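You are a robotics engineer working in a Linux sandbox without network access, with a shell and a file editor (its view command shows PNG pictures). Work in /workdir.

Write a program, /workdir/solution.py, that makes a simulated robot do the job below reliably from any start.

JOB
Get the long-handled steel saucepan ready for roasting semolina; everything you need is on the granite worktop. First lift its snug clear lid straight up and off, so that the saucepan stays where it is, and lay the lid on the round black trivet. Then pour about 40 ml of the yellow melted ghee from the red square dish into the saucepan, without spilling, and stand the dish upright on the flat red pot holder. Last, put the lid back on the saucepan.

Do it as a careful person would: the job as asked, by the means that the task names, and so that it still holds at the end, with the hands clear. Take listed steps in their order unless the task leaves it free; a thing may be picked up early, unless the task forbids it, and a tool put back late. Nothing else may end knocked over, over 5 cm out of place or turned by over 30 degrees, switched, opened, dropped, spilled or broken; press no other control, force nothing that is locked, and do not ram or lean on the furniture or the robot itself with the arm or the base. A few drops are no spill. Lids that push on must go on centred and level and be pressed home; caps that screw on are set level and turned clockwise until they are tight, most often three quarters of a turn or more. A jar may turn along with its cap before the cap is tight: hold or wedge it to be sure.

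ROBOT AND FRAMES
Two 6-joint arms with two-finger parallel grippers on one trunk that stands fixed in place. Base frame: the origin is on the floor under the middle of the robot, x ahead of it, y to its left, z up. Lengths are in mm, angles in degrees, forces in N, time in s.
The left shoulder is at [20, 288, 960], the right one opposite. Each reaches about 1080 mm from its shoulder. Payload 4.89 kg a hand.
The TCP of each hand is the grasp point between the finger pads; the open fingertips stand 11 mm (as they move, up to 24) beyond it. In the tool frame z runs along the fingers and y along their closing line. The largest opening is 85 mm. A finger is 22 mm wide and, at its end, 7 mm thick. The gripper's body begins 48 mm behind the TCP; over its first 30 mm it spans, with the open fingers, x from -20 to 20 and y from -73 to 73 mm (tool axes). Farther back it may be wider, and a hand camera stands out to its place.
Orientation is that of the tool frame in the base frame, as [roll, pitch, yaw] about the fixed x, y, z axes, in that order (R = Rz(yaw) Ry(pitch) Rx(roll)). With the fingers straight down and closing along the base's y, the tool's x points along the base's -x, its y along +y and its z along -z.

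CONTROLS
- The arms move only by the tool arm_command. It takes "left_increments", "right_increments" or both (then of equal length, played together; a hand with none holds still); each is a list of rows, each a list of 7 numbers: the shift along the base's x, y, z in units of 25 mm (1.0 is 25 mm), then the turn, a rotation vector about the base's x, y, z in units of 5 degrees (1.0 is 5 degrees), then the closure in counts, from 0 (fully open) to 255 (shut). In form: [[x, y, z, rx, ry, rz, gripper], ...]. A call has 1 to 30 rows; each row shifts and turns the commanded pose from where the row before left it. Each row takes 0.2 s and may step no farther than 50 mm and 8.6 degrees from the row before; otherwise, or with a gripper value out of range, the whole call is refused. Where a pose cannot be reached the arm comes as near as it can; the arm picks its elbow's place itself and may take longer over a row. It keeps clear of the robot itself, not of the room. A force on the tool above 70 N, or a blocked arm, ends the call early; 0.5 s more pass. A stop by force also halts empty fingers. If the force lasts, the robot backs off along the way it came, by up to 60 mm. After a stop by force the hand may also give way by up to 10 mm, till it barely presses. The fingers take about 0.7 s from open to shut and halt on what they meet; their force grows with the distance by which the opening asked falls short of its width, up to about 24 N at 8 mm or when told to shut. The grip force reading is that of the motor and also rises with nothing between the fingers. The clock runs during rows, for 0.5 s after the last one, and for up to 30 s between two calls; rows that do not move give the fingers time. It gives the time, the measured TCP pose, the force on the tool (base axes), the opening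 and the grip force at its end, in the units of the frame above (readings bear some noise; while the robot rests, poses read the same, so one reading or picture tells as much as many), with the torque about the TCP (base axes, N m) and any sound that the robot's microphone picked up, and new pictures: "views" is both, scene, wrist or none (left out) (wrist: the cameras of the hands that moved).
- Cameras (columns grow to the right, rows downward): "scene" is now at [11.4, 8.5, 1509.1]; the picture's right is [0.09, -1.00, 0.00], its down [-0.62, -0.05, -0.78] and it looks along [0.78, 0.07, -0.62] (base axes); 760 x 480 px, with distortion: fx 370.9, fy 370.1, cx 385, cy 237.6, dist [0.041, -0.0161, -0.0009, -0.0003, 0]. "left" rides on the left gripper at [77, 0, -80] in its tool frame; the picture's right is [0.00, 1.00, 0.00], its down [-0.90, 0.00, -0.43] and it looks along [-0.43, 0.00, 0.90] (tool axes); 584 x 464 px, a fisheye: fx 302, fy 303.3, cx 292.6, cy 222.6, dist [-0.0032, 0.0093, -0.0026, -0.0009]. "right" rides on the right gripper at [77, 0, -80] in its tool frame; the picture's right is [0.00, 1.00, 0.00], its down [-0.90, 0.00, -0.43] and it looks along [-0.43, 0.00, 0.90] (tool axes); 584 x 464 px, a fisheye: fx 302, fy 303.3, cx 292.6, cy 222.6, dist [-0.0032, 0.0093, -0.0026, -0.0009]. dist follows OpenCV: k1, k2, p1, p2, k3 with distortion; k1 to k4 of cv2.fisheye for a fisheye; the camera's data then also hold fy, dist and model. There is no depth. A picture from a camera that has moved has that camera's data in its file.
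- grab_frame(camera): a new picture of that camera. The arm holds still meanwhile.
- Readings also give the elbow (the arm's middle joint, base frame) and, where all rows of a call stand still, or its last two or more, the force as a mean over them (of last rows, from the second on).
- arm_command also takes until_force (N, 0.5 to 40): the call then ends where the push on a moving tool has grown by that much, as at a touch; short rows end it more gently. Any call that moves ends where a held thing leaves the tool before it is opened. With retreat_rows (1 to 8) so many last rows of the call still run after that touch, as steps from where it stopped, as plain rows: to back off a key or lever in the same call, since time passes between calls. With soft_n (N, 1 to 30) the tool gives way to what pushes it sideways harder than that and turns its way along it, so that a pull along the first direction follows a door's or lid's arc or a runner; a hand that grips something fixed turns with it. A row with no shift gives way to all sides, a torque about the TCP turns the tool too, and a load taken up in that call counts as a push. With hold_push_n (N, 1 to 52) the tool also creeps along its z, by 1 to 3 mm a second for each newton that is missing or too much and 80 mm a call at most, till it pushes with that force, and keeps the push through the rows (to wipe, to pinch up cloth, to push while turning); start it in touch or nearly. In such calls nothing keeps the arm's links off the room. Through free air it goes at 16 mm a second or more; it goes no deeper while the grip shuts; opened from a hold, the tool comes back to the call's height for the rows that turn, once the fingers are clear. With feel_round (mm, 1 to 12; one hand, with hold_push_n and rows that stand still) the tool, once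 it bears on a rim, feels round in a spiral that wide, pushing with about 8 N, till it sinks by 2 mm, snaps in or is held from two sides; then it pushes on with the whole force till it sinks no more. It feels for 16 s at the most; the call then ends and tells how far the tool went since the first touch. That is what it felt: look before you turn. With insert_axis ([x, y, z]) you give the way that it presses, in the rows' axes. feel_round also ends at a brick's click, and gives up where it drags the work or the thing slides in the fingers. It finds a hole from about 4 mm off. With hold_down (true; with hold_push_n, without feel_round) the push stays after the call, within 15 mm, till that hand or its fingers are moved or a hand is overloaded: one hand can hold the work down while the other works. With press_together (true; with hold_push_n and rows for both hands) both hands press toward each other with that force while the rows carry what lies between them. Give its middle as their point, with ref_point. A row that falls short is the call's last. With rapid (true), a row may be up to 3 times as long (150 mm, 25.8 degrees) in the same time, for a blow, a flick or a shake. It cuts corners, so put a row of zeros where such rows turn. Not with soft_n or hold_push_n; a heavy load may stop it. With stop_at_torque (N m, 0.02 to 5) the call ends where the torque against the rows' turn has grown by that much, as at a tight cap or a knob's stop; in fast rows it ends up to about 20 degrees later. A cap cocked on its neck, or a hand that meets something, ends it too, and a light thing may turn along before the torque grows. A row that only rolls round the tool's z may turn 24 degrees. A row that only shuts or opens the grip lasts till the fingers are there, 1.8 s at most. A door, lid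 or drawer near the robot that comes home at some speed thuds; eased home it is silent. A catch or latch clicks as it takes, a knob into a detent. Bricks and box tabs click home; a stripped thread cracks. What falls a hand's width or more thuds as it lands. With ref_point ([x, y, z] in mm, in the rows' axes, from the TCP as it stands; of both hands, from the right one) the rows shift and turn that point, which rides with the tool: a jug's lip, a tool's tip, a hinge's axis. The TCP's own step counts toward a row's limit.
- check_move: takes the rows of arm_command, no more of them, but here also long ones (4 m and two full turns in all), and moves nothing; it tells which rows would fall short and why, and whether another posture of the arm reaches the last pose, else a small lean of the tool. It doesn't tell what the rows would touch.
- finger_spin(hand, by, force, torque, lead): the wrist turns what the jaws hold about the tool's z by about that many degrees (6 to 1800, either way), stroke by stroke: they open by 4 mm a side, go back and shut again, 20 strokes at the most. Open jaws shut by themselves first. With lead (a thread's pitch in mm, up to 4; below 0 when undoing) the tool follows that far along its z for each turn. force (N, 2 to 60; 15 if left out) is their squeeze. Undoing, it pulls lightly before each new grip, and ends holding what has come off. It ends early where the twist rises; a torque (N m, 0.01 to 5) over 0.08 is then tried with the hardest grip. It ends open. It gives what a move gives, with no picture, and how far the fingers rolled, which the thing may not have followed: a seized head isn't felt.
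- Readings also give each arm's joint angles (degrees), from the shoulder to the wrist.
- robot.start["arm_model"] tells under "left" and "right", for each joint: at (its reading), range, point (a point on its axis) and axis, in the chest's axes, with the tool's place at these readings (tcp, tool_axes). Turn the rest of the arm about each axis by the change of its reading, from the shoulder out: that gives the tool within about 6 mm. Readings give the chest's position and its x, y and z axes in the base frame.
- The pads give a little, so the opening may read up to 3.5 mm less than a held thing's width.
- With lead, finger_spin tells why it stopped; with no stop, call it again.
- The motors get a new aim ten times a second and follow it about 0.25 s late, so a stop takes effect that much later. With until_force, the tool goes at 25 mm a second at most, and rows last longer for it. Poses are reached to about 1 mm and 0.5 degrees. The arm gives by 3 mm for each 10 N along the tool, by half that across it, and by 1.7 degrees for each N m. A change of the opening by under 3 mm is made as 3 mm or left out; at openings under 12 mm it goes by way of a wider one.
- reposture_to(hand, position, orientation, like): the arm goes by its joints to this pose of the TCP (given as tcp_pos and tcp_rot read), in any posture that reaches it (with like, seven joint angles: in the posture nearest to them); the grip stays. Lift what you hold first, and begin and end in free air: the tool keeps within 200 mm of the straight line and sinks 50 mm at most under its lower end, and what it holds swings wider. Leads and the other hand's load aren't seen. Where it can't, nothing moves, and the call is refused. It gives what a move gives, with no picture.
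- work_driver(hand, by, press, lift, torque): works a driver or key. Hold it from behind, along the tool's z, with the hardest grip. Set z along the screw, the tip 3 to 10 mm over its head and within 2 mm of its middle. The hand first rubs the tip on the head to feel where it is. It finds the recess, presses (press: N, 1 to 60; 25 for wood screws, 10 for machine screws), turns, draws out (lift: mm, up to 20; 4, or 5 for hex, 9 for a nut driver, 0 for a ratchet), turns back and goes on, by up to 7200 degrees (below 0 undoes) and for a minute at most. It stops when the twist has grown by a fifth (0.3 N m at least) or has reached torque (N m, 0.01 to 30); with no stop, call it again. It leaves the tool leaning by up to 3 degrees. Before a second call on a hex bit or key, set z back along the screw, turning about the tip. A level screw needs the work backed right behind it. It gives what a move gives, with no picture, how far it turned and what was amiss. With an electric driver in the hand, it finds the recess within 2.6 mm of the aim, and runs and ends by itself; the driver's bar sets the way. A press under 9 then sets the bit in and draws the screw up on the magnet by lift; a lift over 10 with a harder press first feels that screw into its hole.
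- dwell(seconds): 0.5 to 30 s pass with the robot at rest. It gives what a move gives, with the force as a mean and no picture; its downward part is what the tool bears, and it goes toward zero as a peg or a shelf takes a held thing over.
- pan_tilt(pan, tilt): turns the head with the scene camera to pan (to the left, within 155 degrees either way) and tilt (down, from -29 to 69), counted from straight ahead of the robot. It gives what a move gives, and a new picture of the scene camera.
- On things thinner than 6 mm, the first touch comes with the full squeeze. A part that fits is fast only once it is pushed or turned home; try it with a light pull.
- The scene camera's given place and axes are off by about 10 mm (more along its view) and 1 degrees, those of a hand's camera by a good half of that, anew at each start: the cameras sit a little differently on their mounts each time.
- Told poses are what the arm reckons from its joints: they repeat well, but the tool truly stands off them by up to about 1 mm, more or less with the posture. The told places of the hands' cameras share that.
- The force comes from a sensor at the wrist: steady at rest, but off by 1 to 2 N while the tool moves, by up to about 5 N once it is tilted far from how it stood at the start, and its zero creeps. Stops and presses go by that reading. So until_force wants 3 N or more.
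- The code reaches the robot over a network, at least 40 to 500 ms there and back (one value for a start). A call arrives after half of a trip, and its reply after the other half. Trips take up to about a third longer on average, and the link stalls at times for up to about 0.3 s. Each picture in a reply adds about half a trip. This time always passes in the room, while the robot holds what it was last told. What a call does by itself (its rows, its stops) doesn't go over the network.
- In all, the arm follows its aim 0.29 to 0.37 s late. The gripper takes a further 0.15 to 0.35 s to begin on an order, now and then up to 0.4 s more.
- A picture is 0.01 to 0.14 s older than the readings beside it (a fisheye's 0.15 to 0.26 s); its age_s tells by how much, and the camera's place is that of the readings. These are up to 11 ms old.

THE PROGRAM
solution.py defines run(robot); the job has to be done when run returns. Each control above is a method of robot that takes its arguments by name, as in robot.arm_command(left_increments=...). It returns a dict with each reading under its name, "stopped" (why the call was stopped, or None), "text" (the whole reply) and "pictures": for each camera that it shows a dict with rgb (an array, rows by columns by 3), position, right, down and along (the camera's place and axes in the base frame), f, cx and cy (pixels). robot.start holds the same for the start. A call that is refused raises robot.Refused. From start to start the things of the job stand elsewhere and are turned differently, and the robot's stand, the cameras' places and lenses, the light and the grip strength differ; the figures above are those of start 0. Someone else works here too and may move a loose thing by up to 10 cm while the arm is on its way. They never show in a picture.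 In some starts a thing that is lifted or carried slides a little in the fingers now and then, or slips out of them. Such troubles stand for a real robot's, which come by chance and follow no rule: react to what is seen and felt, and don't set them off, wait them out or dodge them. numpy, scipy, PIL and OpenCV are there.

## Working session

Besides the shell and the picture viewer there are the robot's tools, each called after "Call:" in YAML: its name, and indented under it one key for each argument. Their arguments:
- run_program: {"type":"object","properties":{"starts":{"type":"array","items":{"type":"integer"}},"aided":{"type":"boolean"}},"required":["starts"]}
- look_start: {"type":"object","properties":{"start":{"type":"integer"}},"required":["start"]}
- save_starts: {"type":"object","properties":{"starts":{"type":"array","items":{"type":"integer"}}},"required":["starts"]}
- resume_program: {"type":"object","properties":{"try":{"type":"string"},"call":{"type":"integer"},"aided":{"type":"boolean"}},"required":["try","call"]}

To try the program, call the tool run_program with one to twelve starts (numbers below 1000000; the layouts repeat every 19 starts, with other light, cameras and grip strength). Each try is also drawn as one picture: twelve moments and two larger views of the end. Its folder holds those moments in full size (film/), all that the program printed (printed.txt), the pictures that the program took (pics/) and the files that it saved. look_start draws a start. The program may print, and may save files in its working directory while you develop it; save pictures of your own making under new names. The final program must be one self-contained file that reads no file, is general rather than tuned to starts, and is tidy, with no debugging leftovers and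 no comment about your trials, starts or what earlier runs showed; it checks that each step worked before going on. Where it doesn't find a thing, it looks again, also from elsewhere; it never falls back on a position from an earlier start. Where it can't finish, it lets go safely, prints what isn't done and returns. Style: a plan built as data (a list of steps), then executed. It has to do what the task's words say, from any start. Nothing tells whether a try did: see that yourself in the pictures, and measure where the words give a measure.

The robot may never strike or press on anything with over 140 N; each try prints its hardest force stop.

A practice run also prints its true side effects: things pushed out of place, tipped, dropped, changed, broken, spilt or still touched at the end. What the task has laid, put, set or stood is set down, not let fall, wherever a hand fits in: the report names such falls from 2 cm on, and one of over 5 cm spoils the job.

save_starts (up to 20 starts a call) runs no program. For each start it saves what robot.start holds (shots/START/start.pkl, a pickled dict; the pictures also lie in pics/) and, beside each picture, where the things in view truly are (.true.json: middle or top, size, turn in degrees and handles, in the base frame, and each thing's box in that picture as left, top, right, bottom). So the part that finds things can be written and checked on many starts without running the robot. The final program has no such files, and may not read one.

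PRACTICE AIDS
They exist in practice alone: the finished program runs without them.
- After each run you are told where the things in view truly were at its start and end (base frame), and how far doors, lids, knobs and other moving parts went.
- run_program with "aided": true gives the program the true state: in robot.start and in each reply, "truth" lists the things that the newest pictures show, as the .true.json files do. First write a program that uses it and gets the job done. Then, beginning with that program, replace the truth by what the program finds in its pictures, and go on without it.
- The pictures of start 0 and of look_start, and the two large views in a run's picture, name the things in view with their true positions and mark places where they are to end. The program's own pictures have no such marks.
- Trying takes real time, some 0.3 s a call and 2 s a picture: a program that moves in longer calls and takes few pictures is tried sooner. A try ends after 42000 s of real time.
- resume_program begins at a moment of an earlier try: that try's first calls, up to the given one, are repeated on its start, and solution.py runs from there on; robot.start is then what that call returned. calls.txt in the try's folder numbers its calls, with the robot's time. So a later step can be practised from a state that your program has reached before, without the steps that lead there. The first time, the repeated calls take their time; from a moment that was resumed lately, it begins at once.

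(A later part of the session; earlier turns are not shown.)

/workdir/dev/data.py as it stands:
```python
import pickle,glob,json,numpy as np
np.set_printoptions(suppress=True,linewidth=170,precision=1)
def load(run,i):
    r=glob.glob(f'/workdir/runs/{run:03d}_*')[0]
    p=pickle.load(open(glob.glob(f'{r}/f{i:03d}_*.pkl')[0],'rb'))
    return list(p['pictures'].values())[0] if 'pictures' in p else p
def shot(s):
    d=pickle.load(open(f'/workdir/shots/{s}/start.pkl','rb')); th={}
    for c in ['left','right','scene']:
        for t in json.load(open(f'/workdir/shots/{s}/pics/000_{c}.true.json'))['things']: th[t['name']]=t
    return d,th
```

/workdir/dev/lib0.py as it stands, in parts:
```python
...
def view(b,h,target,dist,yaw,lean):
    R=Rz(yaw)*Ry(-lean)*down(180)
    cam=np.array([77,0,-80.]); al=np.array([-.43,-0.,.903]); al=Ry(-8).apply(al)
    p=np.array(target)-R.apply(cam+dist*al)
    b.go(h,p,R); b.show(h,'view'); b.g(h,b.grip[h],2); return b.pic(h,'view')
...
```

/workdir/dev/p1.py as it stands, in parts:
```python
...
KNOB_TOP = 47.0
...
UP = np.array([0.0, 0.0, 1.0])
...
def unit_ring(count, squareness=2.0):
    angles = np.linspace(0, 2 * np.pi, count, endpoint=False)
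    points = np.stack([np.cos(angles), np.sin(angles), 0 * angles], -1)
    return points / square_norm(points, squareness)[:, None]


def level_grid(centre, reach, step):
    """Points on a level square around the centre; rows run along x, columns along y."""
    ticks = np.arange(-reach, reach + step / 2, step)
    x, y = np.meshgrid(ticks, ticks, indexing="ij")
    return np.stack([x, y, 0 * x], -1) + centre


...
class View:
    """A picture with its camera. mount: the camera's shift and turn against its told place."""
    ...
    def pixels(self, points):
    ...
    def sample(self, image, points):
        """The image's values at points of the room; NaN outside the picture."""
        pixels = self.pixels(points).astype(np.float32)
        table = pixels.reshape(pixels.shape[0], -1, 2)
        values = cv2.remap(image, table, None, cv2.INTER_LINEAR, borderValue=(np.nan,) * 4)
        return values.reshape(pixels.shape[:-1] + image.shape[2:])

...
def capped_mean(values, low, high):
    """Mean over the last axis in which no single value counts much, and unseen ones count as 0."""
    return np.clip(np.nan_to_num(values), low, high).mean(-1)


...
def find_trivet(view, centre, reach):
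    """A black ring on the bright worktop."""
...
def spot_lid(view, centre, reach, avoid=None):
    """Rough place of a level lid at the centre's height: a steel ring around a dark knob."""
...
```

```bash
cd /workdir; cat dev/mont.py dev/pm.py; cat dev/geo.py; ls runs runs/*; cat shots/0/pics/000_scene.true.json | head -c 5000
```

```text
import sys
from PIL import Image, ImageDraw
def mont(files,out,cols=3,scale=1.0):
    ims=[Image.open(f).convert('RGB') for f in files]
    w=max(i.size[0] for i in ims);h=max(i.size[1] for i in ims)
    rows=(len(ims)+cols-1)//cols
    M=Image.new('RGB',(w*cols,h*rows))
    for k,i in enumerate(ims):
        ImageDraw.Draw(i).text((4,4),'/'.join(files[k].split('/')[-3:]),fill=(0,255,0))
        M.paste(i,(w*(k%cols),h*(k//cols)))
    if scale!=1: M=M.resize((int(M.size[0]*scale),int(M.size[1]*scale)),Image.LANCZOS)
    M.save(out)
if __name__=='__main__':
    mont(sys.argv[4:],sys.argv[1],int(sys.argv[2]),float(sys.argv[3]))
import sys,glob,pickle
from PIL import Image, ImageDraw
# pm.py run out cols scale idx...
run=glob.glob(f'runs/{int(sys.argv[1]):03d}_*')[0]
fs=[glob.glob(f'{run}/f{int(i):03d}_*.pkl')[0] for i in sys.argv[5:]]
ims=[Image.fromarray(pickle.load(open(f,'rb'))['rgb']) for f in fs]
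cols=int(sys.argv[3]);scale=float(sys.argv[4])
w=min(i.size[0] for i in ims);h=min(i.size[1] for i in ims)
M=Image.new('RGB',(w*cols,h*((len(ims)+cols-1)//cols)))
for k,i in enumerate(ims):
    if i.size[0]!=w: i=i.resize((w,int(i.size[1]*w/i.size[0])))
    ImageDraw.Draw(i).text((40,4),fs[k].split('/')[-1],fill=(0,255,0)); M.paste(i,(w*(k%cols),h*(k//cols)))
if scale!=1: M=M.resize((int(M.size[0]*scale),int(M.size[1]*scale)),Image.LANCZOS)
M.save(sys.argv[2])
import numpy as np, cv2, pickle, glob
from scipy.spatial.transform import Rotation as Rot
from scipy.optimize import least_squares
WORKTOP=900.0
class View:
    def __init__(s,pic,mount=np.zeros(6)):
        s.pic=pic; s.rgb=pic['rgb']
        told=Rot.from_matrix(np.column_stack([pic['right'],pic['down'],pic['along']]))
        s.pos=np.asarray(pic['position'],float)+told.apply(mount[:3])
        s.axes=(told*Rot.from_rotvec(mount[3:6],degrees=True)).as_matrix()
        s.f=np.array([pic['f'],pic.get('fy',pic['f'])]); s.c=np.array([pic['cx'],pic['cy']],float)
        if len(mount)>7: s.f=s.f*(1+mount[7]/100); s.c=s.c+mount[8:10]
        s.dist=np.asarray(pic['dist'],float); s.fish=pic['model']=='fisheye'
    def pixels(s,P):
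        q=(np.asarray(P,float)-s.pos)@s.axes; k=s.dist
        if s.fish:
            r=np.maximum(np.hypot(q[...,0],q[...,1]),1e-9); t=np.arctan2(r,q[...,2]); t2=t*t
            xy=q[...,:2]*(t*(1+t2*(k[0]+t2*(k[1]+t2*(k[2]+t2*k[3]))))/r)[...,None]
            bad=t>1.3
        else:
            x,y=q[...,0]/np.maximum(q[...,2],1e-6),q[...,1]/np.maximum(q[...,2],1e-6); r2=np.minimum(x*x+y*y,9)
            g=1+r2*(k[0]+r2*(k[1]+r2*k[4]))
            xy=np.stack([x*g+2*k[2]*x*y+k[3]*(r2+2*x*x),y*g+k[2]*(r2+2*y*y)+2*k[3]*x*y],-1); bad=r2>2.5
        return np.where(bad[...,None],-1000.,xy*s.f+s.c)
    def rays(s,uv):
        xy=(np.asarray(uv,float)-s.c)/s.f;k=s.dist
        d=np.maximum(np.linalg.norm(xy,axis=-1),1e-9); t=d.copy()
        for _ in range(5):
            t2=t*t; t=d/(1+t2*(k[0]+t2*(k[1]+t2*(k[2]+t2*k[3]))))
        q=np.concatenate([xy*(np.sin(t)/d)[...,None],np.cos(t)[...,None]],-1)
        return q@s.axes.T
    def on_level(s,uv,z):
        d=s.rays(uv); return s.pos+d*((z-s.pos[2])/d[...,2])[...,None]
    def sample(s,P,img=None):
        uv=s.pixels(P).astype(np.float32); img=s.rgb.astype(np.float32) if img is None else img
        return cv2.remap(img,uv[...,0],uv[...,1],cv2.INTER_LINEAR,borderValue=0)
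def grid(c,half,step,z):
    a=np.arange(-half,half+step/2,step)
    X,Y=np.meshgrid(c[0]+a,c[1]+a,indexing='ij')
    return np.stack([X,Y,np.full_like(X,z,dtype=float)],-1)
def load(run,i):
    r=glob.glob(f'/workdir/runs/{run:03d}_*')[0]
    return pickle.load(open(glob.glob(f'{r}/f{i:03d}_*.pkl')[0],'rb'))
def calibrate(pics,centre,n=7,verbose=False):
    m=np.zeros(n)
    for reach in (16,4):
        views=[View(p,m) for p in pics]; z=WORKTOP+(m[6] if n>6 else 0)
        G=grid(centre,260,1.0,z)
        tops=[]
        for v in views:
            g=v.sample(G).mean(-1); tops.append(cv2.GaussianBlur(g,(0,0),1.0)-cv2.GaussianBlur(g,(0,0),6))
        pairs=[];h=14
        for a in range(len(pics)):
            for b in range(a):
                A,Bb=[],[]
                for i in range(h+reach,G.shape[0]-h-reach-1,20):
                    for j in range(h+reach,G.shape[0]-h-reach-1,20):
                        t=tops[a][i-h:i+h+1,j-h:j+h+1]
                        if t.std()<3: continue
                        r=cv2.matchTemplate(tops[b][i-h-reach:i+h+reach+1,j-h-reach:j+h+reach+1],t,cv2.TM_CCOEFF_NORMED)
                        u,w=np.unravel_index(r.argmax(),r.shape)
                        if r[u,w]<0.8 or min(u,w)==0 or max(u,w)==2*reach: continue
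                        cu,cw=r[u-1,w]-2*r[u,w]+r[u+1,w],r[u,w-1]-2*r[u,w]+r[u,w+1]
                        if max(cu,cw)>-0.02: continue
                        du=.5*(r[u-1,w]-r[u+1,w])/cu; dw=.5*(r[u,w-1]-r[u,w+1])/cw
                        A.append(G[i,j]);Bb.append(G[i,j]+[u+du-reach,w+dw-reach,0])
                if A: pairs.append((a,b,views[a].pixels(A),views[b].pixels(Bb)))
        def res(x,prior=True):
            vs=[View(p,x) for p in pics]; z=WORKTOP+(x[6] if n>6 else 0)
            r=[(vs[a].on_level(A,z)-vs[b].on_level(Bb,z))[:,:2].ravel() for a,b,A,Bb in pairs]
            return np.concatenate(r+[x/np.array([10,10,10,1,1,1,10,1,3,3])[:n]*0.5])
        m=least_squares(res,m,loss='soft_l1',f_scale=.5).x
        m=least_squares(res,m,loss='cauchy',f_scale=.5).x
        r=res(m)
        if verbose: print(reach,len(r)//2,np.round(m,2),np.median(abs(r)).round(3),(abs(r)<1).mean().round(2))
    return m
def squircle(a,n,ang):
    c,s=np.cos(ang),np.sin(ang)
    r=a/(abs(c)**n+abs(s)**n)**(1/n)
    return np.stack([r*c,r*s,0*c],-1)
def edge(view,P,N,w,img,step=.25,smooth=2):
    """strongest rise of img along N; returns pixels, strength"""
    t=np.arange(-w,w+step/2,step)
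    prof=view.sample(P[:,None]+t[None,:,None]*N[:,None],img)
    from scipy.ndimage import gaussian_filter1d
    g=gaussian_filter1d(prof,smooth,axis=1,order=1,mode='nearest')/step
    k=g[:,1:-1].argmax(1)+1; i=np.arange(len(P))
    d=.5*(g[i,k-1]-g[i,k+1])/np.minimum(g[i,k-1]-2*g[i,k]+g[i,k+1],-1e-9)
    tt=t[k]+np.clip(d,-1,1)*step
    return view.pixels(P+tt[:,None]*N),g[i,k],tt
from math import gamma
A0,SLOPE,NEXP,FLOOR=50.2,.194,4.85,-47.
def norm_sq(q): return (abs(q[...,0])**NEXP+abs(q[...,1])**NEXP)**(1/NEXP)
def rpy(a): return Rot.from_euler('xyz', a, degrees=True)
def fit_rim6(v,o,R,ws=(4,2,1.5),free=6):
    ang=np.radians(np.arange(0,360,2.)); c=v.rgb.astype(np.float32)
    red=(c[...,0]-c[...,1])/(c[...,0]+c[...,1]+20)
    for w in ws:
        P=R.apply(squircle(A0,NEXP,ang))+o; N=R.apply(squircle(1,2,ang))
        uv,g,t=edge(v,P,N,w,red); uv=uv[g>.06]; d=v.rays(uv)
        def res(x):
            Rr=R*Rot.from_rotvec(x[3:],degrees=True); oo=Rr.inv().apply(v.pos-o-x[:3]); dd=Rr.inv().apply(d)
            return norm_sq(oo-dd*(oo[2]/dd[:,2])[:,None])-A0
        r=least_squares(res,np.zeros(6),loss='cauchy',f_scale=.3); o=o+r.x[:3]; R=R*Rot.from_rotvec(r.x[3:],degrees=True)
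    return o,R,len(uv),np.median(abs(r.fun))
def cast(v,uv,o,R,floor=FLOOR):
    oo=R.inv().apply(v.pos-o); dd=R.inv().apply(v.rays(uv))
    lo=-oo[2]/dd[:,2]; hi=(floor-oo[2])/dd[:,2]
    inside=norm_sq(oo+dd*lo[:,None])<A0-1
    for _ in range(20):
        m=(lo+hi)/2; q=oo+dd*m[:,None]; ins=norm_sq(q)<A0+SLOPE*q[:,2]; lo=np.where(ins,m,lo); hi=np.where(ins,hi,m)
    return q,inside
_g=np.stack(np.meshgrid(np.arange(-50,50.1,1),np.arange(-50,50.1,1),indexing='ij'),-1).reshape(-1,2)
def volume(up,h,floor=FLOOR):
    bot=np.maximum(floor,(norm_sq(_g)-A0)/SLOPE); top=np.minimum((h-_g@up[:2])/up[2],0)
    return np.maximum(top-bot,0).sum()/1000
def contour(up,h,floor=-48.):
    """wall part of the level line"""
    ang=np.radians(np.arange(0,360,2.)); u=squircle(1,NEXP,ang); k=u@up
    z=(h-A0*k)/(SLOPE*k+up[2]); P=u*(A0+SLOPE*z)[:,None]; P[:,2]=z
    return P,(z>floor+.5)&(z<-3)
def level(v,o,R,lo=-56,hi=-20):
    up=R.inv().apply([0,0,1]); c=cv2.GaussianBlur(v.rgb.astype(np.float32),(0,0),.5); y=(c[...,1]-c[...,2])/(c[...,1]+c[...,2]+5)
    hs=np.arange(lo,hi,.2); C=[contour(up,h) for h in hs]; P=np.array([c[0] for c in C]); ok=np.array([c[1] for c in C])
    cam=R.inv().apply(v.pos-o); hit=P+(cam-P)*(P[...,2]/(P[...,2]-cam[2]))[...,None]; ok&=norm_sq(hit)<A0-1.5
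    W=R.apply(P.reshape(-1,3)).reshape(P.shape)+o
    prof=v.sample(W,y); br=v.sample(W,c[...,0]); ok&=br>45
    d=prof[:-6]-prof[6:]; okk=ok[:-6]&ok[6:]
    s=np.where(okk,d,0).sum(1)/np.maximum(okk.sum(1),25); k=s.argmax(); w=np.maximum(s-.6*s[k],0)*(abs(np.arange(len(s))-k)<10)
    return (hs[3:-3]*w).sum()/w.sum(),s[k],okk[k].sum()
import json
def shot(s):
    d=pickle.load(open(f'/workdir/shots/{s}/start.pkl','rb')); th={}
    for c in ['left','right','scene']:
        for t in json.load(open(f'/workdir/shots/{s}/pics/000_{c}.true.json'))['things']: th[t['name']]=t
    return d,th
runs:
002_start0
003_start0
004_start0
005_start0
006_start7

runs/002_start0:
calls.txt
f000_scene_.pkl
f001_left_.pkl
f002_right_.pkl
f003_right_.pkl
f004_right_.pkl
f005_left_.pkl
f006_left_.pkl
f007_left_.pkl
f008_scene_.pkl
f009_left_.pkl
f010_scene_.pkl
f011_left_.pkl
f012_left_.pkl
f013_left_.pkl
f014_left_.pkl
f015_scene_.pkl
film
film.png
pics
printed.txt
solution.py

runs/003_start0:
calls.txt
f000_left_view.pkl
f001_left_view.pkl
f002_left_view.pkl
f003_left_view.pkl
f004_left_view.pkl
f005_right_view.pkl
f006_right_view.pkl
f007_right_view.pkl
f008_right_view.pkl
f009_right_view.pkl
f010_right_view.pkl
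f011_right_view.pkl
f012_right_view.pkl
f013_right_view.pkl
f014_right_.pkl
f015_right_.pkl
f016_right_grip.pkl
f017_right_lifted.pkl
f018_scene_.pkl
f019_right_lifted.pkl
f020_right_.pkl
film
film.png
pics
printed.txt
solution.py

runs/004_start0:
calls.txt
f000_right_.pkl
f001_right_.pkl
f002_right_grip.pkl
f003_right_lifted.pkl
f004_left_view.pkl
f005_right_t0.pkl
f006_left_t0.pkl
f007_right_t10.pkl
f008_left_t10.pkl
f009_right_t20.pkl
f010_left_t20.pkl
f011_right_t30.pkl
f012_left_t30.pkl
f013_right_t35.pkl
f014_left_t35.pkl
f015_right_t38.pkl
f016_left_t38.pkl
f017_right_t41.pkl
f018_left_t41.pkl
f019_right_t44.pkl
f020_left_t44.pkl
f021_right_t47.pkl
f022_left_t47.pkl
f023_right_t50.pkl
f024_left_t50.pkl
f025_right_t53.pkl
f026_left_t53.pkl
film
film.png
pics
printed.txt
solution.py

runs/005_start0:
calls.txt
f000_right_.pkl
f001_right_.pkl
f002_right_grip.pkl
f003_right_lifted.pkl
f004_left_view.pkl
f005_left_view.pkl
f006_right_t0.pkl
f007_left_t0.pkl
f008_right_t20.pkl
f009_left_t20.pkl
f010_right_t35.pkl
f011_left_t35.pkl
f012_right_t45.pkl
f013_left_t45.pkl
f014_right_t48.pkl
f015_left_t48.pkl
f016_right_t51.pkl
f017_left_t51.pkl
f018_right_t54.pkl
f019_left_t54.pkl
f020_right_t57.pkl
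f021_left_t57.pkl
f022_right_t57.pkl
f023_left_t57.pkl
f024_right_t60.pkl
f025_left_t60.pkl
f026_right_t60.pkl
f027_left_t60.pkl
f028_right_t45.pkl
f029_left_t45.pkl
f030_right_t20.pkl
f031_left_t20.pkl
f032_right_t0.pkl
f033_left_t0.pkl
f034_right_t60.pkl
f035_left_t60.pkl
f036_right_t64.pkl
f037_left_t64.pkl
f038_right_t68.pkl
f039_left_t68.pkl
f040_right_t68.pkl
f041_left_t68.pkl
f042_right_t45.pkl
f043_left_t45.pkl
f044_right_t20.pkl
f045_left_t20.pkl
f046_right_t0.pkl
f047_left_t0.pkl
f048_right_t72.pkl
f049_left_t72.pkl
f050_right_t76.pkl
f051_left_t76.pkl
f052_right_t80.pkl
f053_left_t80.pkl
f054_right_t85.pkl
f055_left_t85.pkl
f056_right_t85.pkl
f057_left_t85.pkl
f058_right_t0.pkl
f059_left_t0.pkl
f060_right_.pkl
f061_right_view.pkl
f062_right_view.pkl
f063_right_view.pkl
film
film.png
pics
printed.txt
solution.py

runs/006_start7:
calls.txt
f000_right_view.pkl
f001_right_view.pkl
f002_right_view.pkl
f003_right_above.pkl
f004_right_full.pkl
f005_right_restfull.pkl
f006_right_t0.pkl
f007_right_t20.pkl
f008_right_t30.pkl
f009_right_t40.pkl
f010_right_t40.pkl
f011_right_t40.pkl
f012_right_t30.pkl
f013_right_t20.pkl
f014_right_t0.pkl
f015_right_after40.pkl
f016_right_restafter40.pkl
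f017_right_t0.pkl
f018_right_t20.pkl
f019_right_t30.pkl
f020_right_t46.pkl
f021_right_t46.pkl
f022_right_t46.pkl
f023_right_t30.pkl
f024_right_t20.pkl
f025_right_t0.pkl
f026_right_after46.pkl
f027_right_restafter46.pkl
f028_right_t0.pkl
f029_right_t20.pkl
f030_right_t30.pkl
f031_right_t52.pkl
f032_right_t52.pkl
f033_right_t52.pkl
f034_right_t30.pkl
f035_right_t20.pkl
f036_right_t0.pkl
f037_right_after52.pkl
f038_right_restafter52.pkl
f039_right_t0.pkl
f040_right_t20.pkl
f041_right_t30.pkl
f042_right_t75.pkl
f043_right_t75.pkl
f044_right_t75.pkl
f045_right_t30.pkl
f046_right_t20.pkl
f047_right_t0.pkl
f048_right_after75.pkl
f049_right_restafter75.pkl
f050_left_view.pkl
film
film.png
pics
printed.txt
solution.py
{"time_s": 0.0, "things": [{"name": "saucepan lid", "centre": [650.0, 100.0, 1015.0], "size": [180.0, 180.0, 58.0], "yaw": -90.0, "tilt": 0, "foot_top_z": [986.0, 1045.0], "handles": [[650.0, 100.0, 1038.0]], "box": [328, 210, 410, 263]}, {"name": "trivet", "centre": [582.0, 545.0, 909.0], "size": [180.0, 180.0, 18.0], "yaw": 79.0, "tilt": 0, "foot_top_z": [900.0, 918.0], "box": [123, 245, 213, 305]}, {"name": "red square dish", "centre": [577.0, -387.0, 926.0], "size": [108.0, 108.0, 53.0], "yaw": 157.0, "tilt": 0, "foot_top_z": [900.0, 953.0], "box": [572, 264, 638, 323]}, {"name": "saucepan", "centre": [650.0, 17.0, 949.0], "size": [344.0, 178.0, 97.0], "yaw": -90.0, "tilt": 0, "foot_top_z": [900.0, 997.0], "handles": [[650.0, -93.0, 985.0]], "box": [332, 217, 489, 292]}, {"name": "pot holder", "centre": [792.0, -469.0, 906.0], "size": [182.0, 201.0, 12.0], "yaw": -7.0, "tilt": 0, "foot_top_z": [900.0, 912.0], "box": [557, 214, 658, 268]}]}
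```

```bash
cd /workdir; python3 dev/mont.py v.png 2 1 shots/0/pics/000_scene.png shots/11/pics/000_scene.png shots/17/pics/000_scene.png shots/18/pics/000_scene.png
```

```text
(no output)
```

View /workdir/v.png

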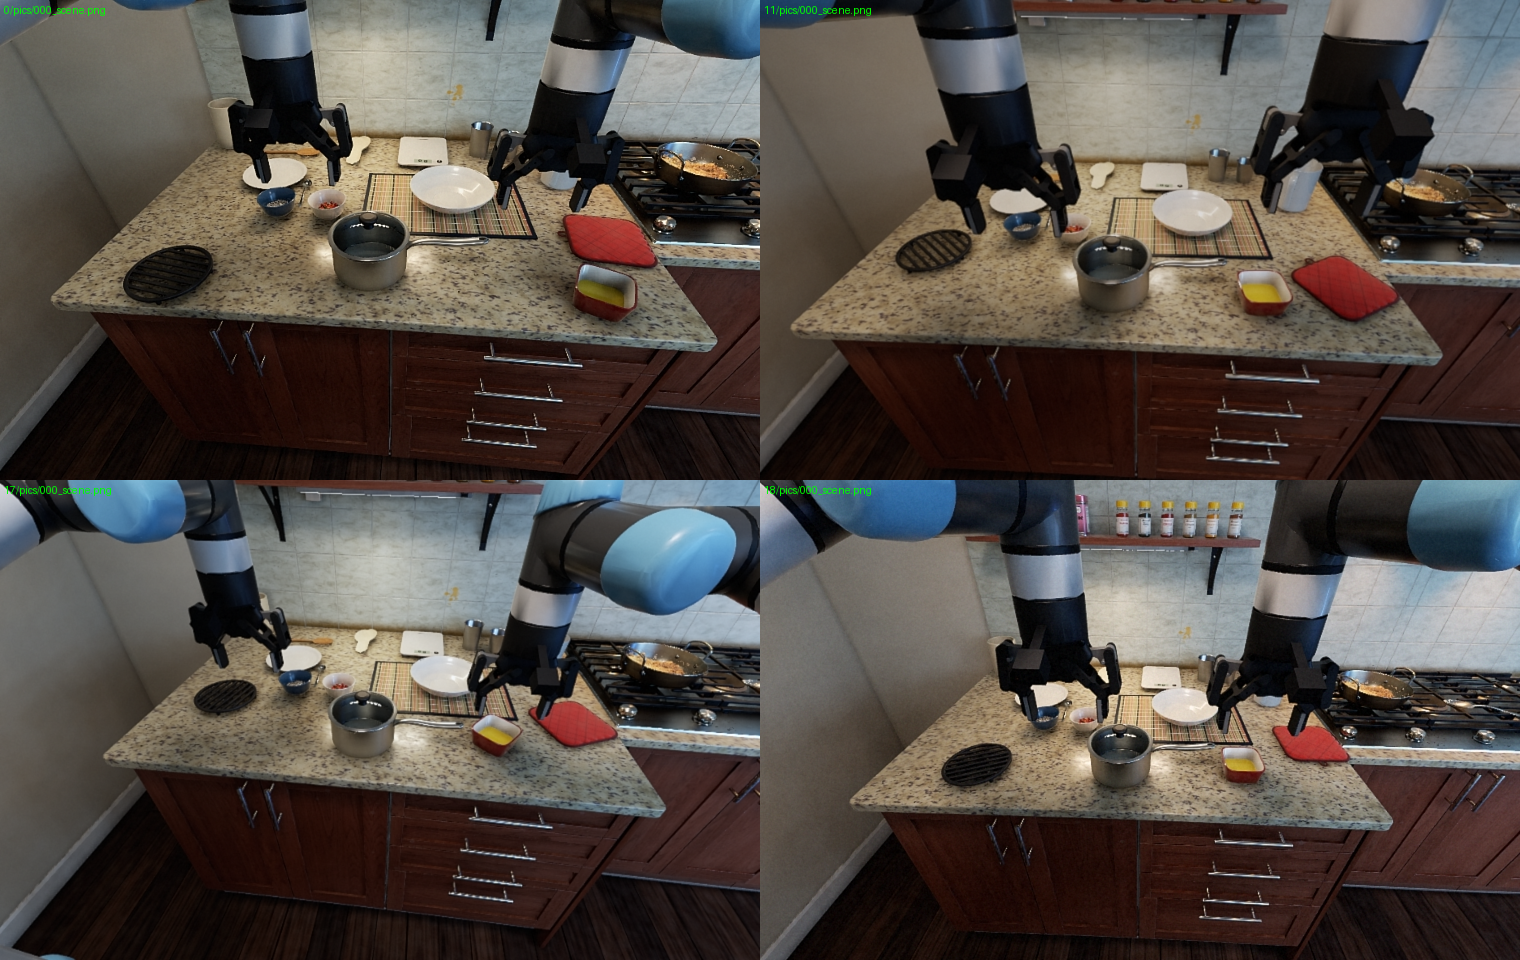

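```bash
cd /workdir; python3 dev/mont.py v.png 3 0.9 shots/0/pics/000_left.png shots/11/pics/000_left.png shots/17/pics/000_left.png shots/0/pics/000_right.png shots/11/pics/000_right.png shots/17/pics/000_right.png; python3 dev/pm.py 2 v2.png 3 0.9 1 5 6 7 9 11 12 13 14
```

```text
Traceback (most recent call last):
  File "/workdir/dev/pm.py", line 6, in <module>
    ims=[Image.fromarray(pickle.load(open(f,'rb'))['rgb']) for f in fs]
                         ~~~~~~~~~~~~~~~~~~~~~~~~~^^^^^^^
KeyError: 'rgb'
```

View /workdir/v.png

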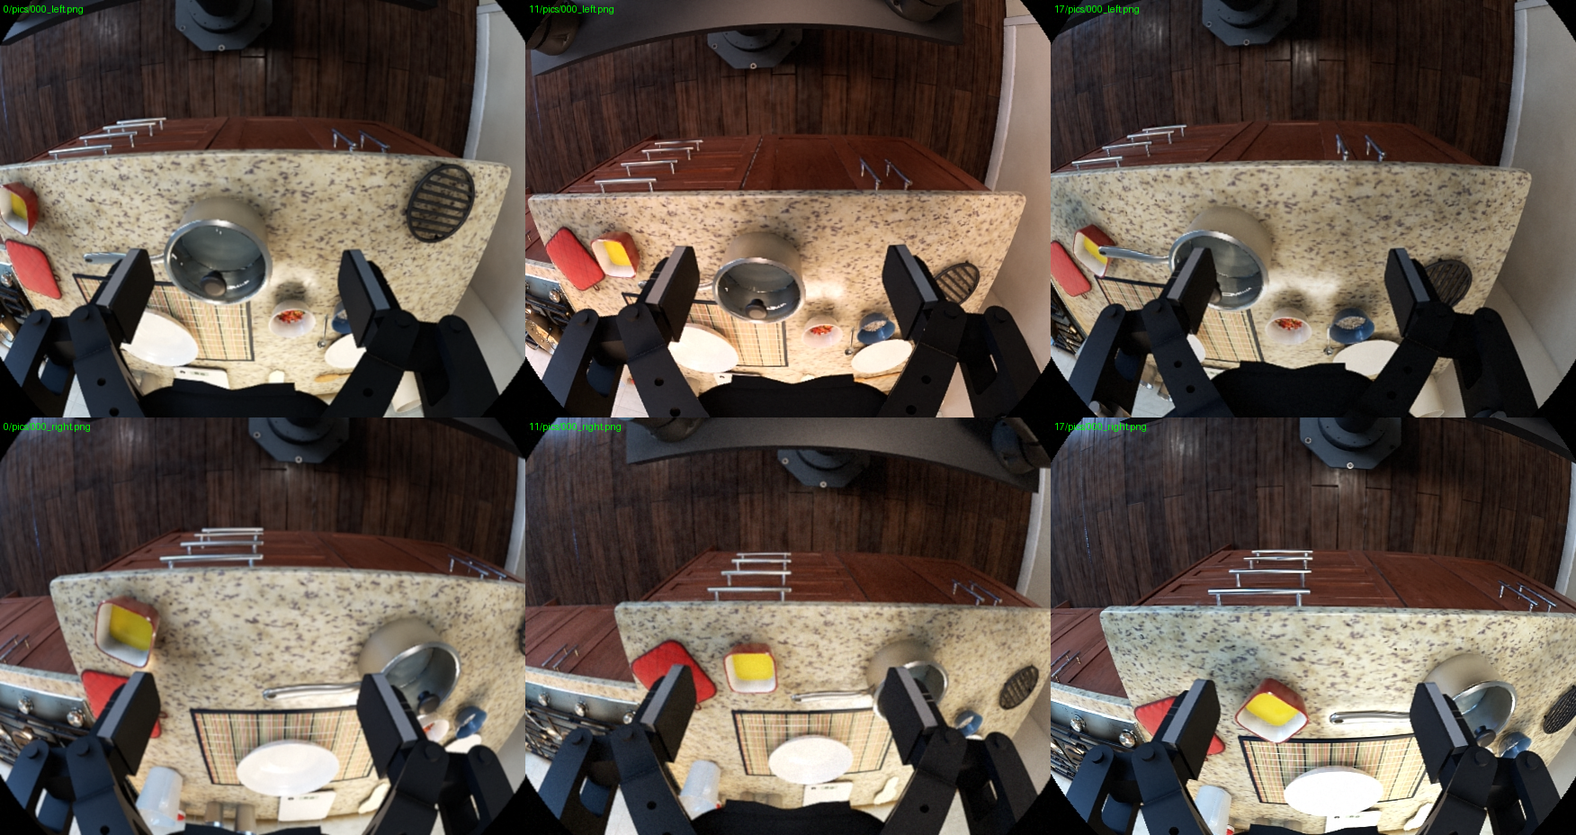

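View /workdir/v2.png

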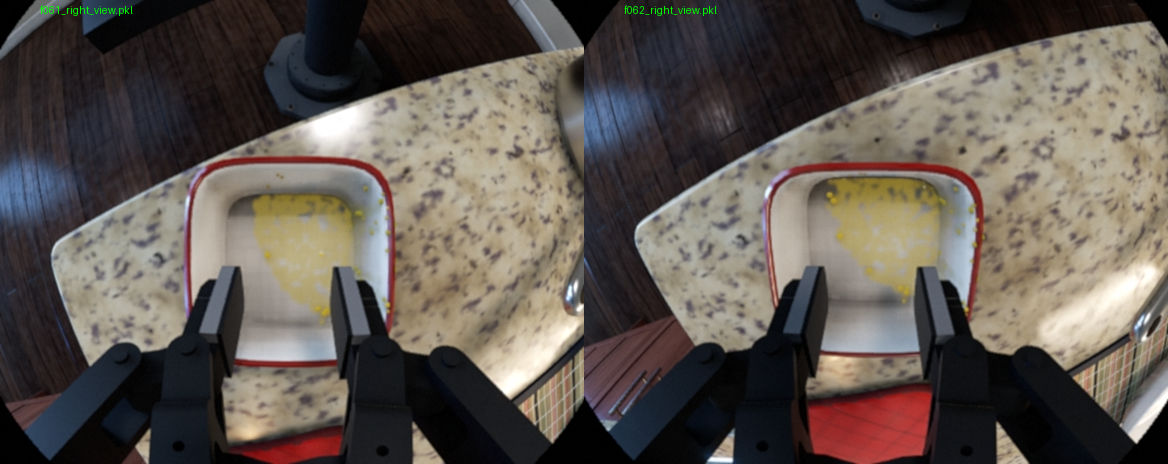

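```bash
cd /workdir; cat > dev/pm.py <<'E'
import sys,glob,pickle
sys.path.insert(0,'/workdir/dev')
from data import load
from PIL import Image, ImageDraw
# pm.py run out cols scale idx...
ims=[Image.fromarray(load(int(sys.argv[1]),int(i))['rgb']) for i in sys.argv[5:]]
cols=int(sys.argv[3]);scale=float(sys.argv[4])
w=min(i.size[0] for i in ims);h=min(i.size[1] for i in ims)
M=Image.new('RGB',(w*cols,h*((len(ims)+cols-1)//cols)))
for k,i in enumerate(ims):
    if i.size[0]!=w: i=i.resize((w,int(i.size[1]*w/i.size[0])))
    ImageDraw.Draw(i).text((40,4),sys.argv[5+k],fill=(0,255,0)); M.paste(i,(w*(k%cols),h*(k//cols)))
if scale!=1: M=M.resize((int(M.size[0]*scale),int(M.size[1]*scale)),Image.LANCZOS)
M.save(sys.argv[2])
E
python3 dev/pm.py 2 v2.png 3 0.9 1 5 6 7 9 11 12 13 14
cat > t3.py <<'E'
import sys; sys.path.insert(0,'dev')
from p1 import *
from data import *
from PIL import Image
ims=[]
for s in range(19):
    d,th=shot(s); v=View(d['pictures']['scene'])
    c=np.array(th['saucepan lid']['centre']); c[2]=997
    u=v.pixels(c[None])[0].astype(int)
    ims.append(cv2.resize(d['pictures']['scene']['rgb'][u[1]-45:u[1]+65,u[0]-60:u[0]+60],None,fx=2.5,fy=2.5,interpolation=cv2.INTER_CUBIC))
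ims.append(ims[0]*0)
Image.fromarray(np.vstack([np.hstack(ims[i*5:i*5+5]) for i in range(4)])).save('v.png')
E
python3 t3.py
```

```text
(no output)
```

View /workdir/v2.png

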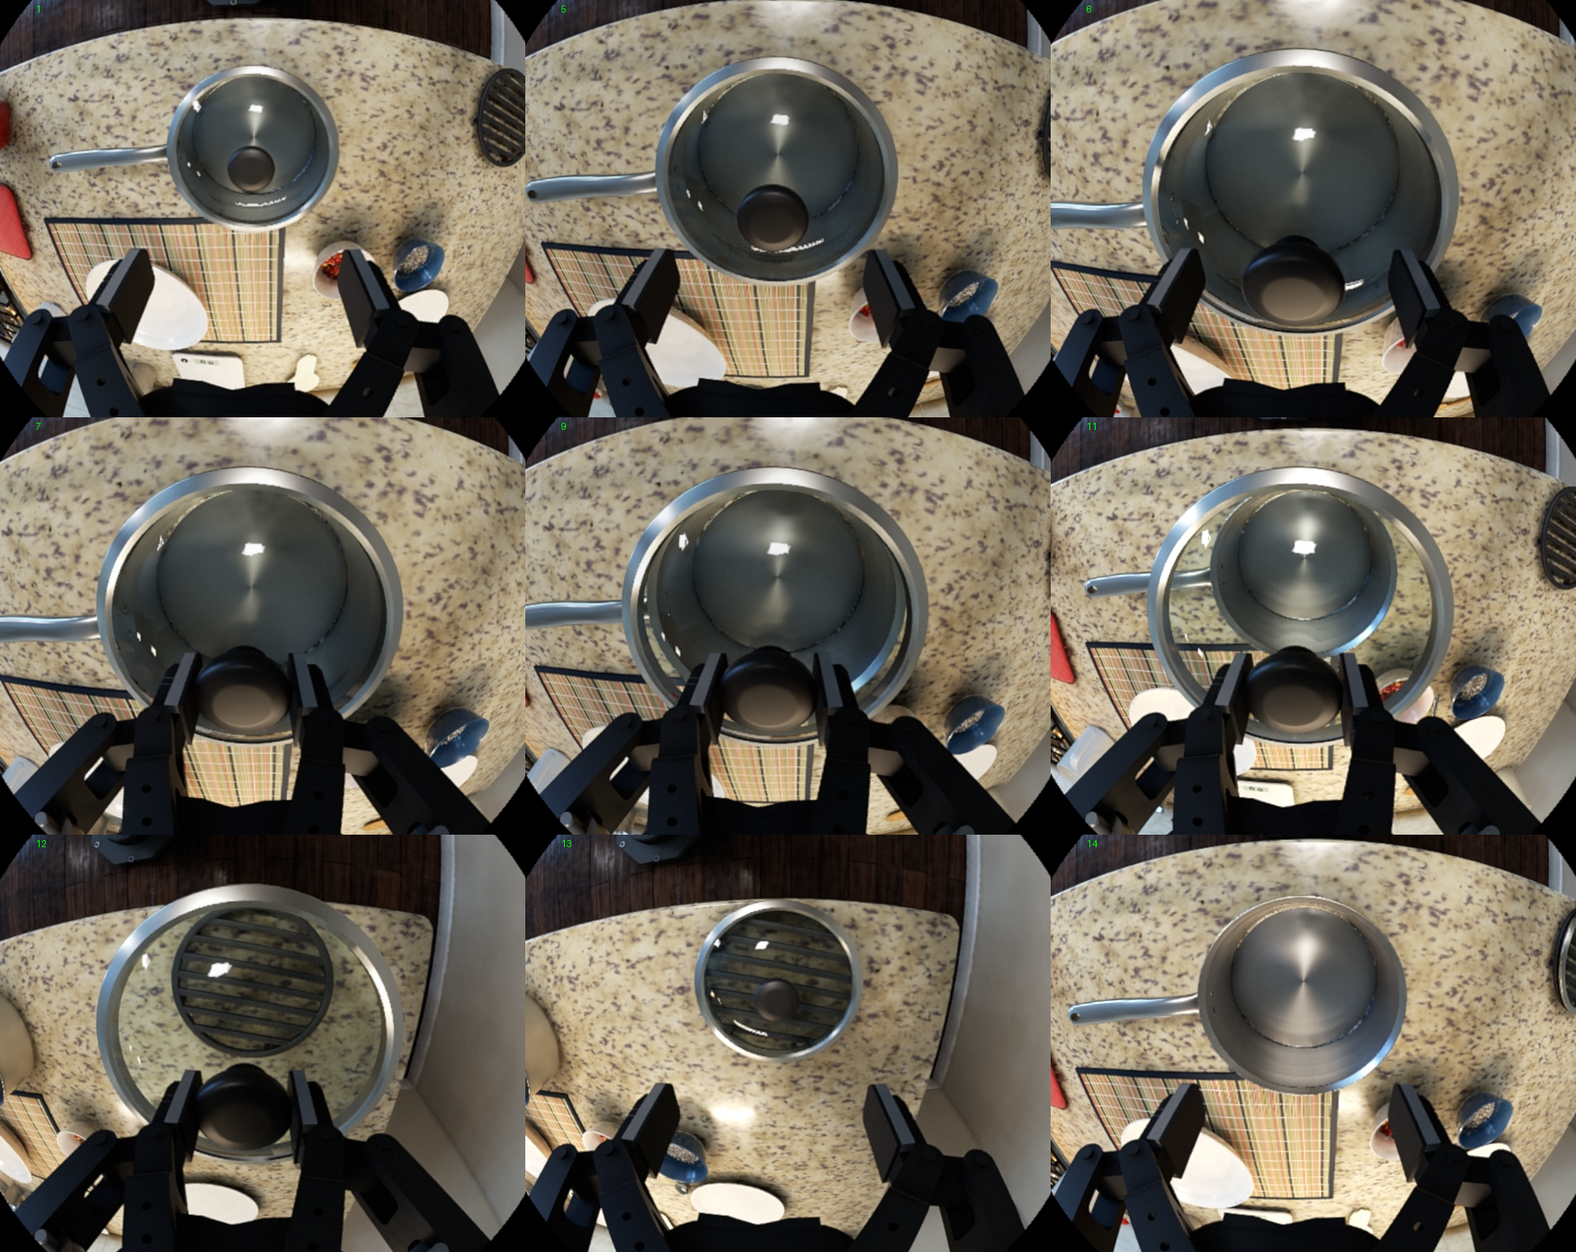

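View /workdir/v.png

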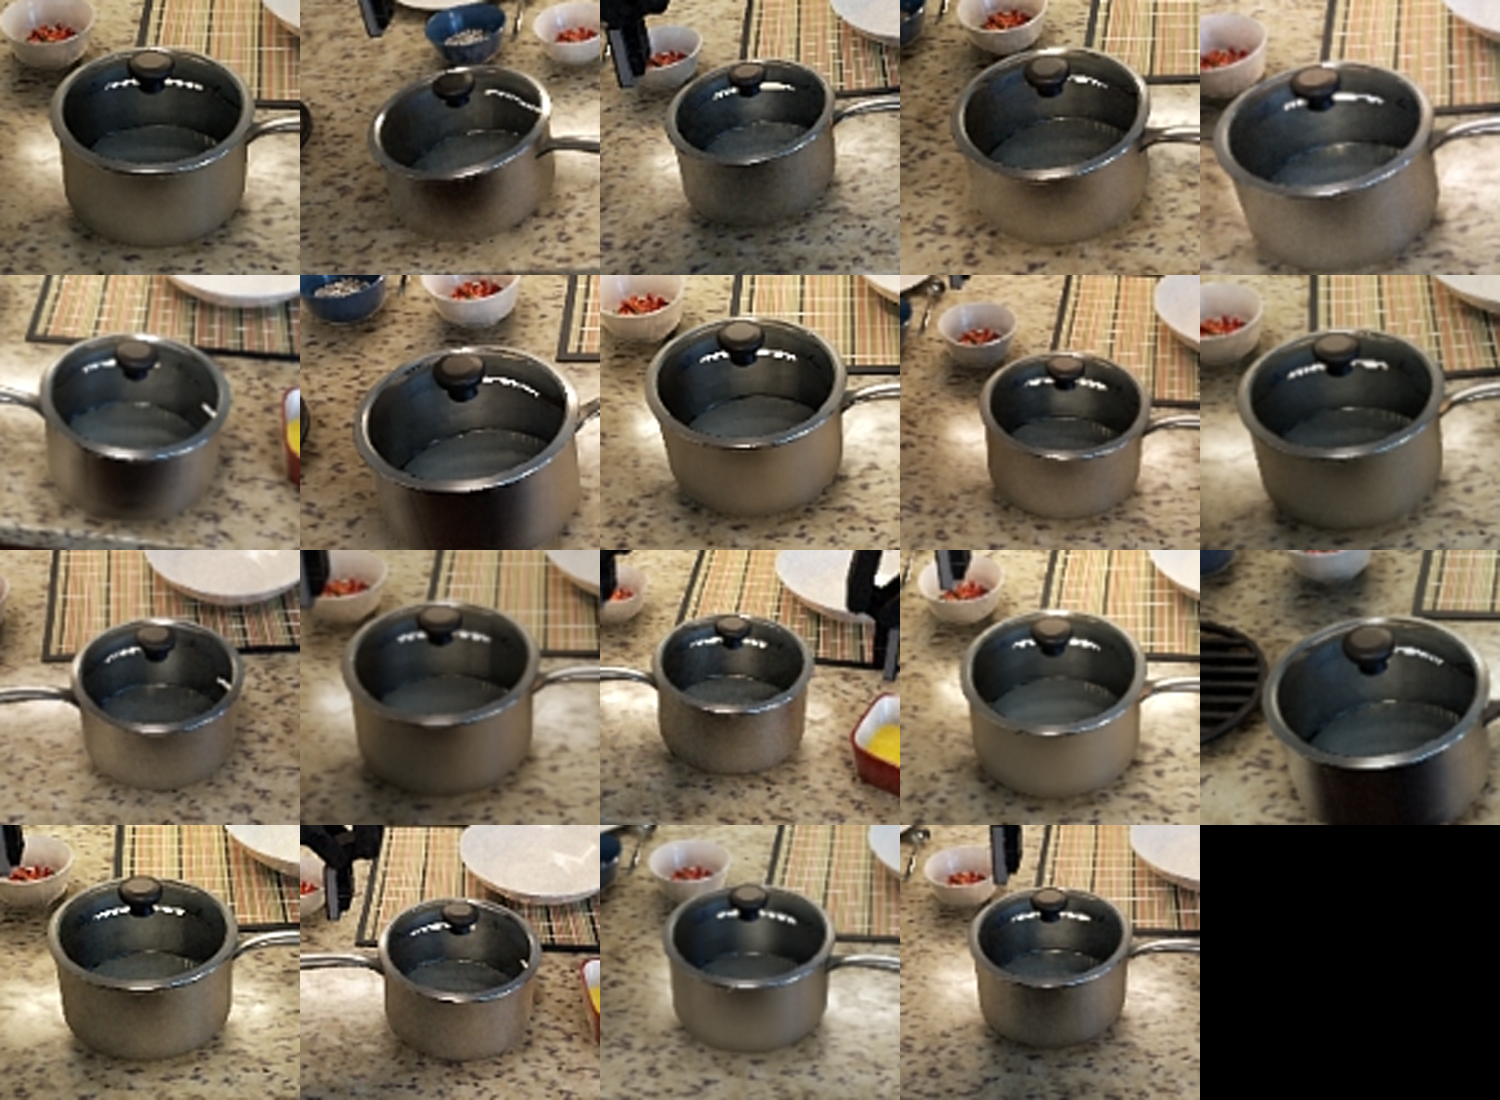

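```bash
cd /workdir; cat > t3.py <<'E'
import sys,time; sys.path.insert(0,'dev')
from p1 import *
from data import *
def lid_score(view):
    tones, ring = view.tones(0.8), unit_ring(36)
    grey = tones.mean(-1)
    soft = cv2.GaussianBlur(grey,(0,0),1.5)
    knob = np.vstack([7 * unit_ring(4), 15 * unit_ring(8)]) + (KNOB_TOP - 3) * UP
    def score(places):
        around = view.sample(soft, places + 102 * ring)
        band = view.sample(grey, places + 86 * ring + UP)
        glass = view.sample(grey, places + 72 * ring + 6 * UP)
        kn = np.median(np.nan_to_num(view.sample(grey, places + knob), nan=9),-1, keepdims=True)
        return capped_mean(band - glass, -0.6, 0.4)+capped_mean(around - glass, -0.6, 0.4)+capped_mean(band - kn, -0.3, 0.3)
    return score
def triv_score(view):
    grey, ring = view.tones(0.6).mean(-1), unit_ring(48)
    inner=unit_ring(96)*50
    def score(places):
        edge = view.sample(grey, places + 86 * ring)
        bars=view.sample(grey, places+inner)
        return capped_mean(view.sample(grey, places + 100 * ring) - edge, -0.8, 0.8)+capped_mean(abs(bars-np.roll(bars,2,-1)),0,.3)
    return score
def two(score,z,t):
    P=level_grid([700,0,z],750,7).reshape(-1,3)
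    S=np.concatenate([score(P[i:i+2000,None]) for i in range(0,len(P),2000)])
    near=np.hypot(*(P[:,:2]-t[:2]).T)<70
    k=np.where(near,-9,S).argmax()
    return round(float(S[near].max()),2),round(float(S[k]),2),P[k,:2]
for s in range(19):
    d,th=shot(s); v=View(d['pictures']['scene']); t0=time.time()
    print(s,two(lid_score(v),997,np.array(th['saucepan lid']['centre'])),two(triv_score(v),916,np.array(th['trivet']['centre'])),round(time.time()-t0,1))
E
python3 t3.py
```

```text
0 (0.91, 1.1, array([503., 475.])) (0.86, 0.73, array([769., 118.])) 1.2
1 (0.87, 1.03, array([615., 468.])) (0.75, 0.66, array([755., 293.])) 1.2
2 (0.84, 1.04, array([594., 307.])) (0.76, 0.71, array([825., 118.])) 1.2
3 (0.95, 1.06, array([671., 489.])) (0.74, 0.73, array([678., 167.])) 1.1
4 (0.9, 1.1, array([489., 377.])) (0.88, 0.68, array([748., 195.])) 1.2
5 (0.81, 1.1, array([510., 489.])) (0.81, 0.64, array([678.,  76.])) 1.1
6 (0.73, 1.09, array([503., 356.])) (0.72, 0.51, array([643., 202.])) 1.2
7 (0.9, 1.08, array([468., 328.])) (0.85, 0.66, array([727., 125.])) 1.0
8 (0.9, 1.09, array([482., 489.])) (0.89, 0.71, array([734.,  97.])) 1.1
9 (0.91, 1.09, array([496., 251.])) (0.85, 0.74, array([762.,  69.])) 1.1
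10 (0.92, 1.1, array([559., 454.])) (0.7, 0.64, array([671.,  -1.])) 1.2
11 (0.9, 1.0, array([664., 531.])) (0.81, 0.68, array([762., 125.])) 1.1
12 (0.9, 1.09, array([580., 475.])) (0.83, 0.7, array([811., 132.])) 1.2
13 (0.96, 1.1, array([524., 524.])) (0.84, 0.73, array([692., 111.])) 1.0
14 (0.61, 0.91, array([524., 314.])) (0.67, 0.48, array([ 916., -610.])) 1.1
15 (0.87, 1.08, array([629., 482.])) (0.86, 0.68, array([832.,  69.])) 1.0
16 (0.87, 1.1, array([510., 405.])) (0.94, 0.66, array([755.,   6.])) 1.1
17 (0.94, 1.04, array([734., 510.])) (0.76, 0.71, array([825., 153.])) 1.1
18 (0.9, 1.1, array([608., 447.])) (0.83, 0.7, array([825., 118.])) 1.1
```

```bash
cd /workdir; cat > t4.py <<'E'
import sys,time; sys.path.insert(0,'dev')
from p1 import *
from data import *
for s in range(19):
    d,th=shot(s); v=View(d['pictures']['scene'])
    T=v.tones(0.5); g=T.mean(-1); hp=abs(g-cv2.GaussianBlur(g,(0,0),2)); warm=T[...,0]-T[...,2]
    l=np.array(th['saucepan lid']['centre']); l[2]=997; t=np.array(th['trivet']['centre']); t[2]=916
    out=[]
    l=spot_lid(v,l,40).p if spot_lid(v,l,40) else l; t=find_trivet(v,t,40).p
    disc=np.vstack([unit_ring(12)*20,unit_ring(24)*40,unit_ring(36)*55])[None]
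    for c in (l,t):
        out+= [np.median(v.sample(hp,c+disc)), np.median(v.sample(warm,c+disc))-np.median(v.sample(warm,c+110*unit_ring(48)[None])), np.median(v.sample(g,c+disc))-np.median(v.sample(g,c+110*unit_ring(48)[None]))]
    print(s,' '.join(f'{x:6.3f}' for x in out))
E
python3 t4.py
```

```text
0  0.051 -0.346 -0.994  0.084 -0.138 -1.131
1  0.047 -0.300 -0.638  0.078 -0.088 -1.061
2  0.058 -0.307 -0.735  0.081 -0.001 -0.859
3  0.039 -0.288 -0.555  0.076 -0.051 -0.996
4  0.034 -0.301 -0.671  0.147 -0.212 -1.273
5  0.037 -0.296 -0.640  0.092 -0.172 -1.265
6  0.037 -0.333 -0.635  0.094 -0.066 -0.917
7  0.044 -0.290 -0.836  0.197 -0.222 -1.334
8  0.055 -0.294 -0.858  0.166 -0.027 -0.833
9  0.039 -0.304 -0.874  0.098 -0.076 -1.070
10  0.045 -0.298 -0.656  0.158 -0.253 -1.380
11  0.038 -0.281 -0.748  0.152 -0.012 -0.649
12  0.074 -0.291 -0.870  0.115 -0.188 -1.186
13  0.059 -0.293 -0.813  0.105 -0.070 -0.961
14  0.026 -0.233 -0.512  0.237 -0.204 -1.461
15  0.055 -0.273 -0.719  0.187 -0.253 -1.476
16  0.049 -0.289 -0.623  0.256 -0.250 -1.461
17  0.052 -0.296 -0.858  0.124 -0.160 -1.117
18  0.049 -0.310 -0.763  0.176 -0.248 -1.363
```

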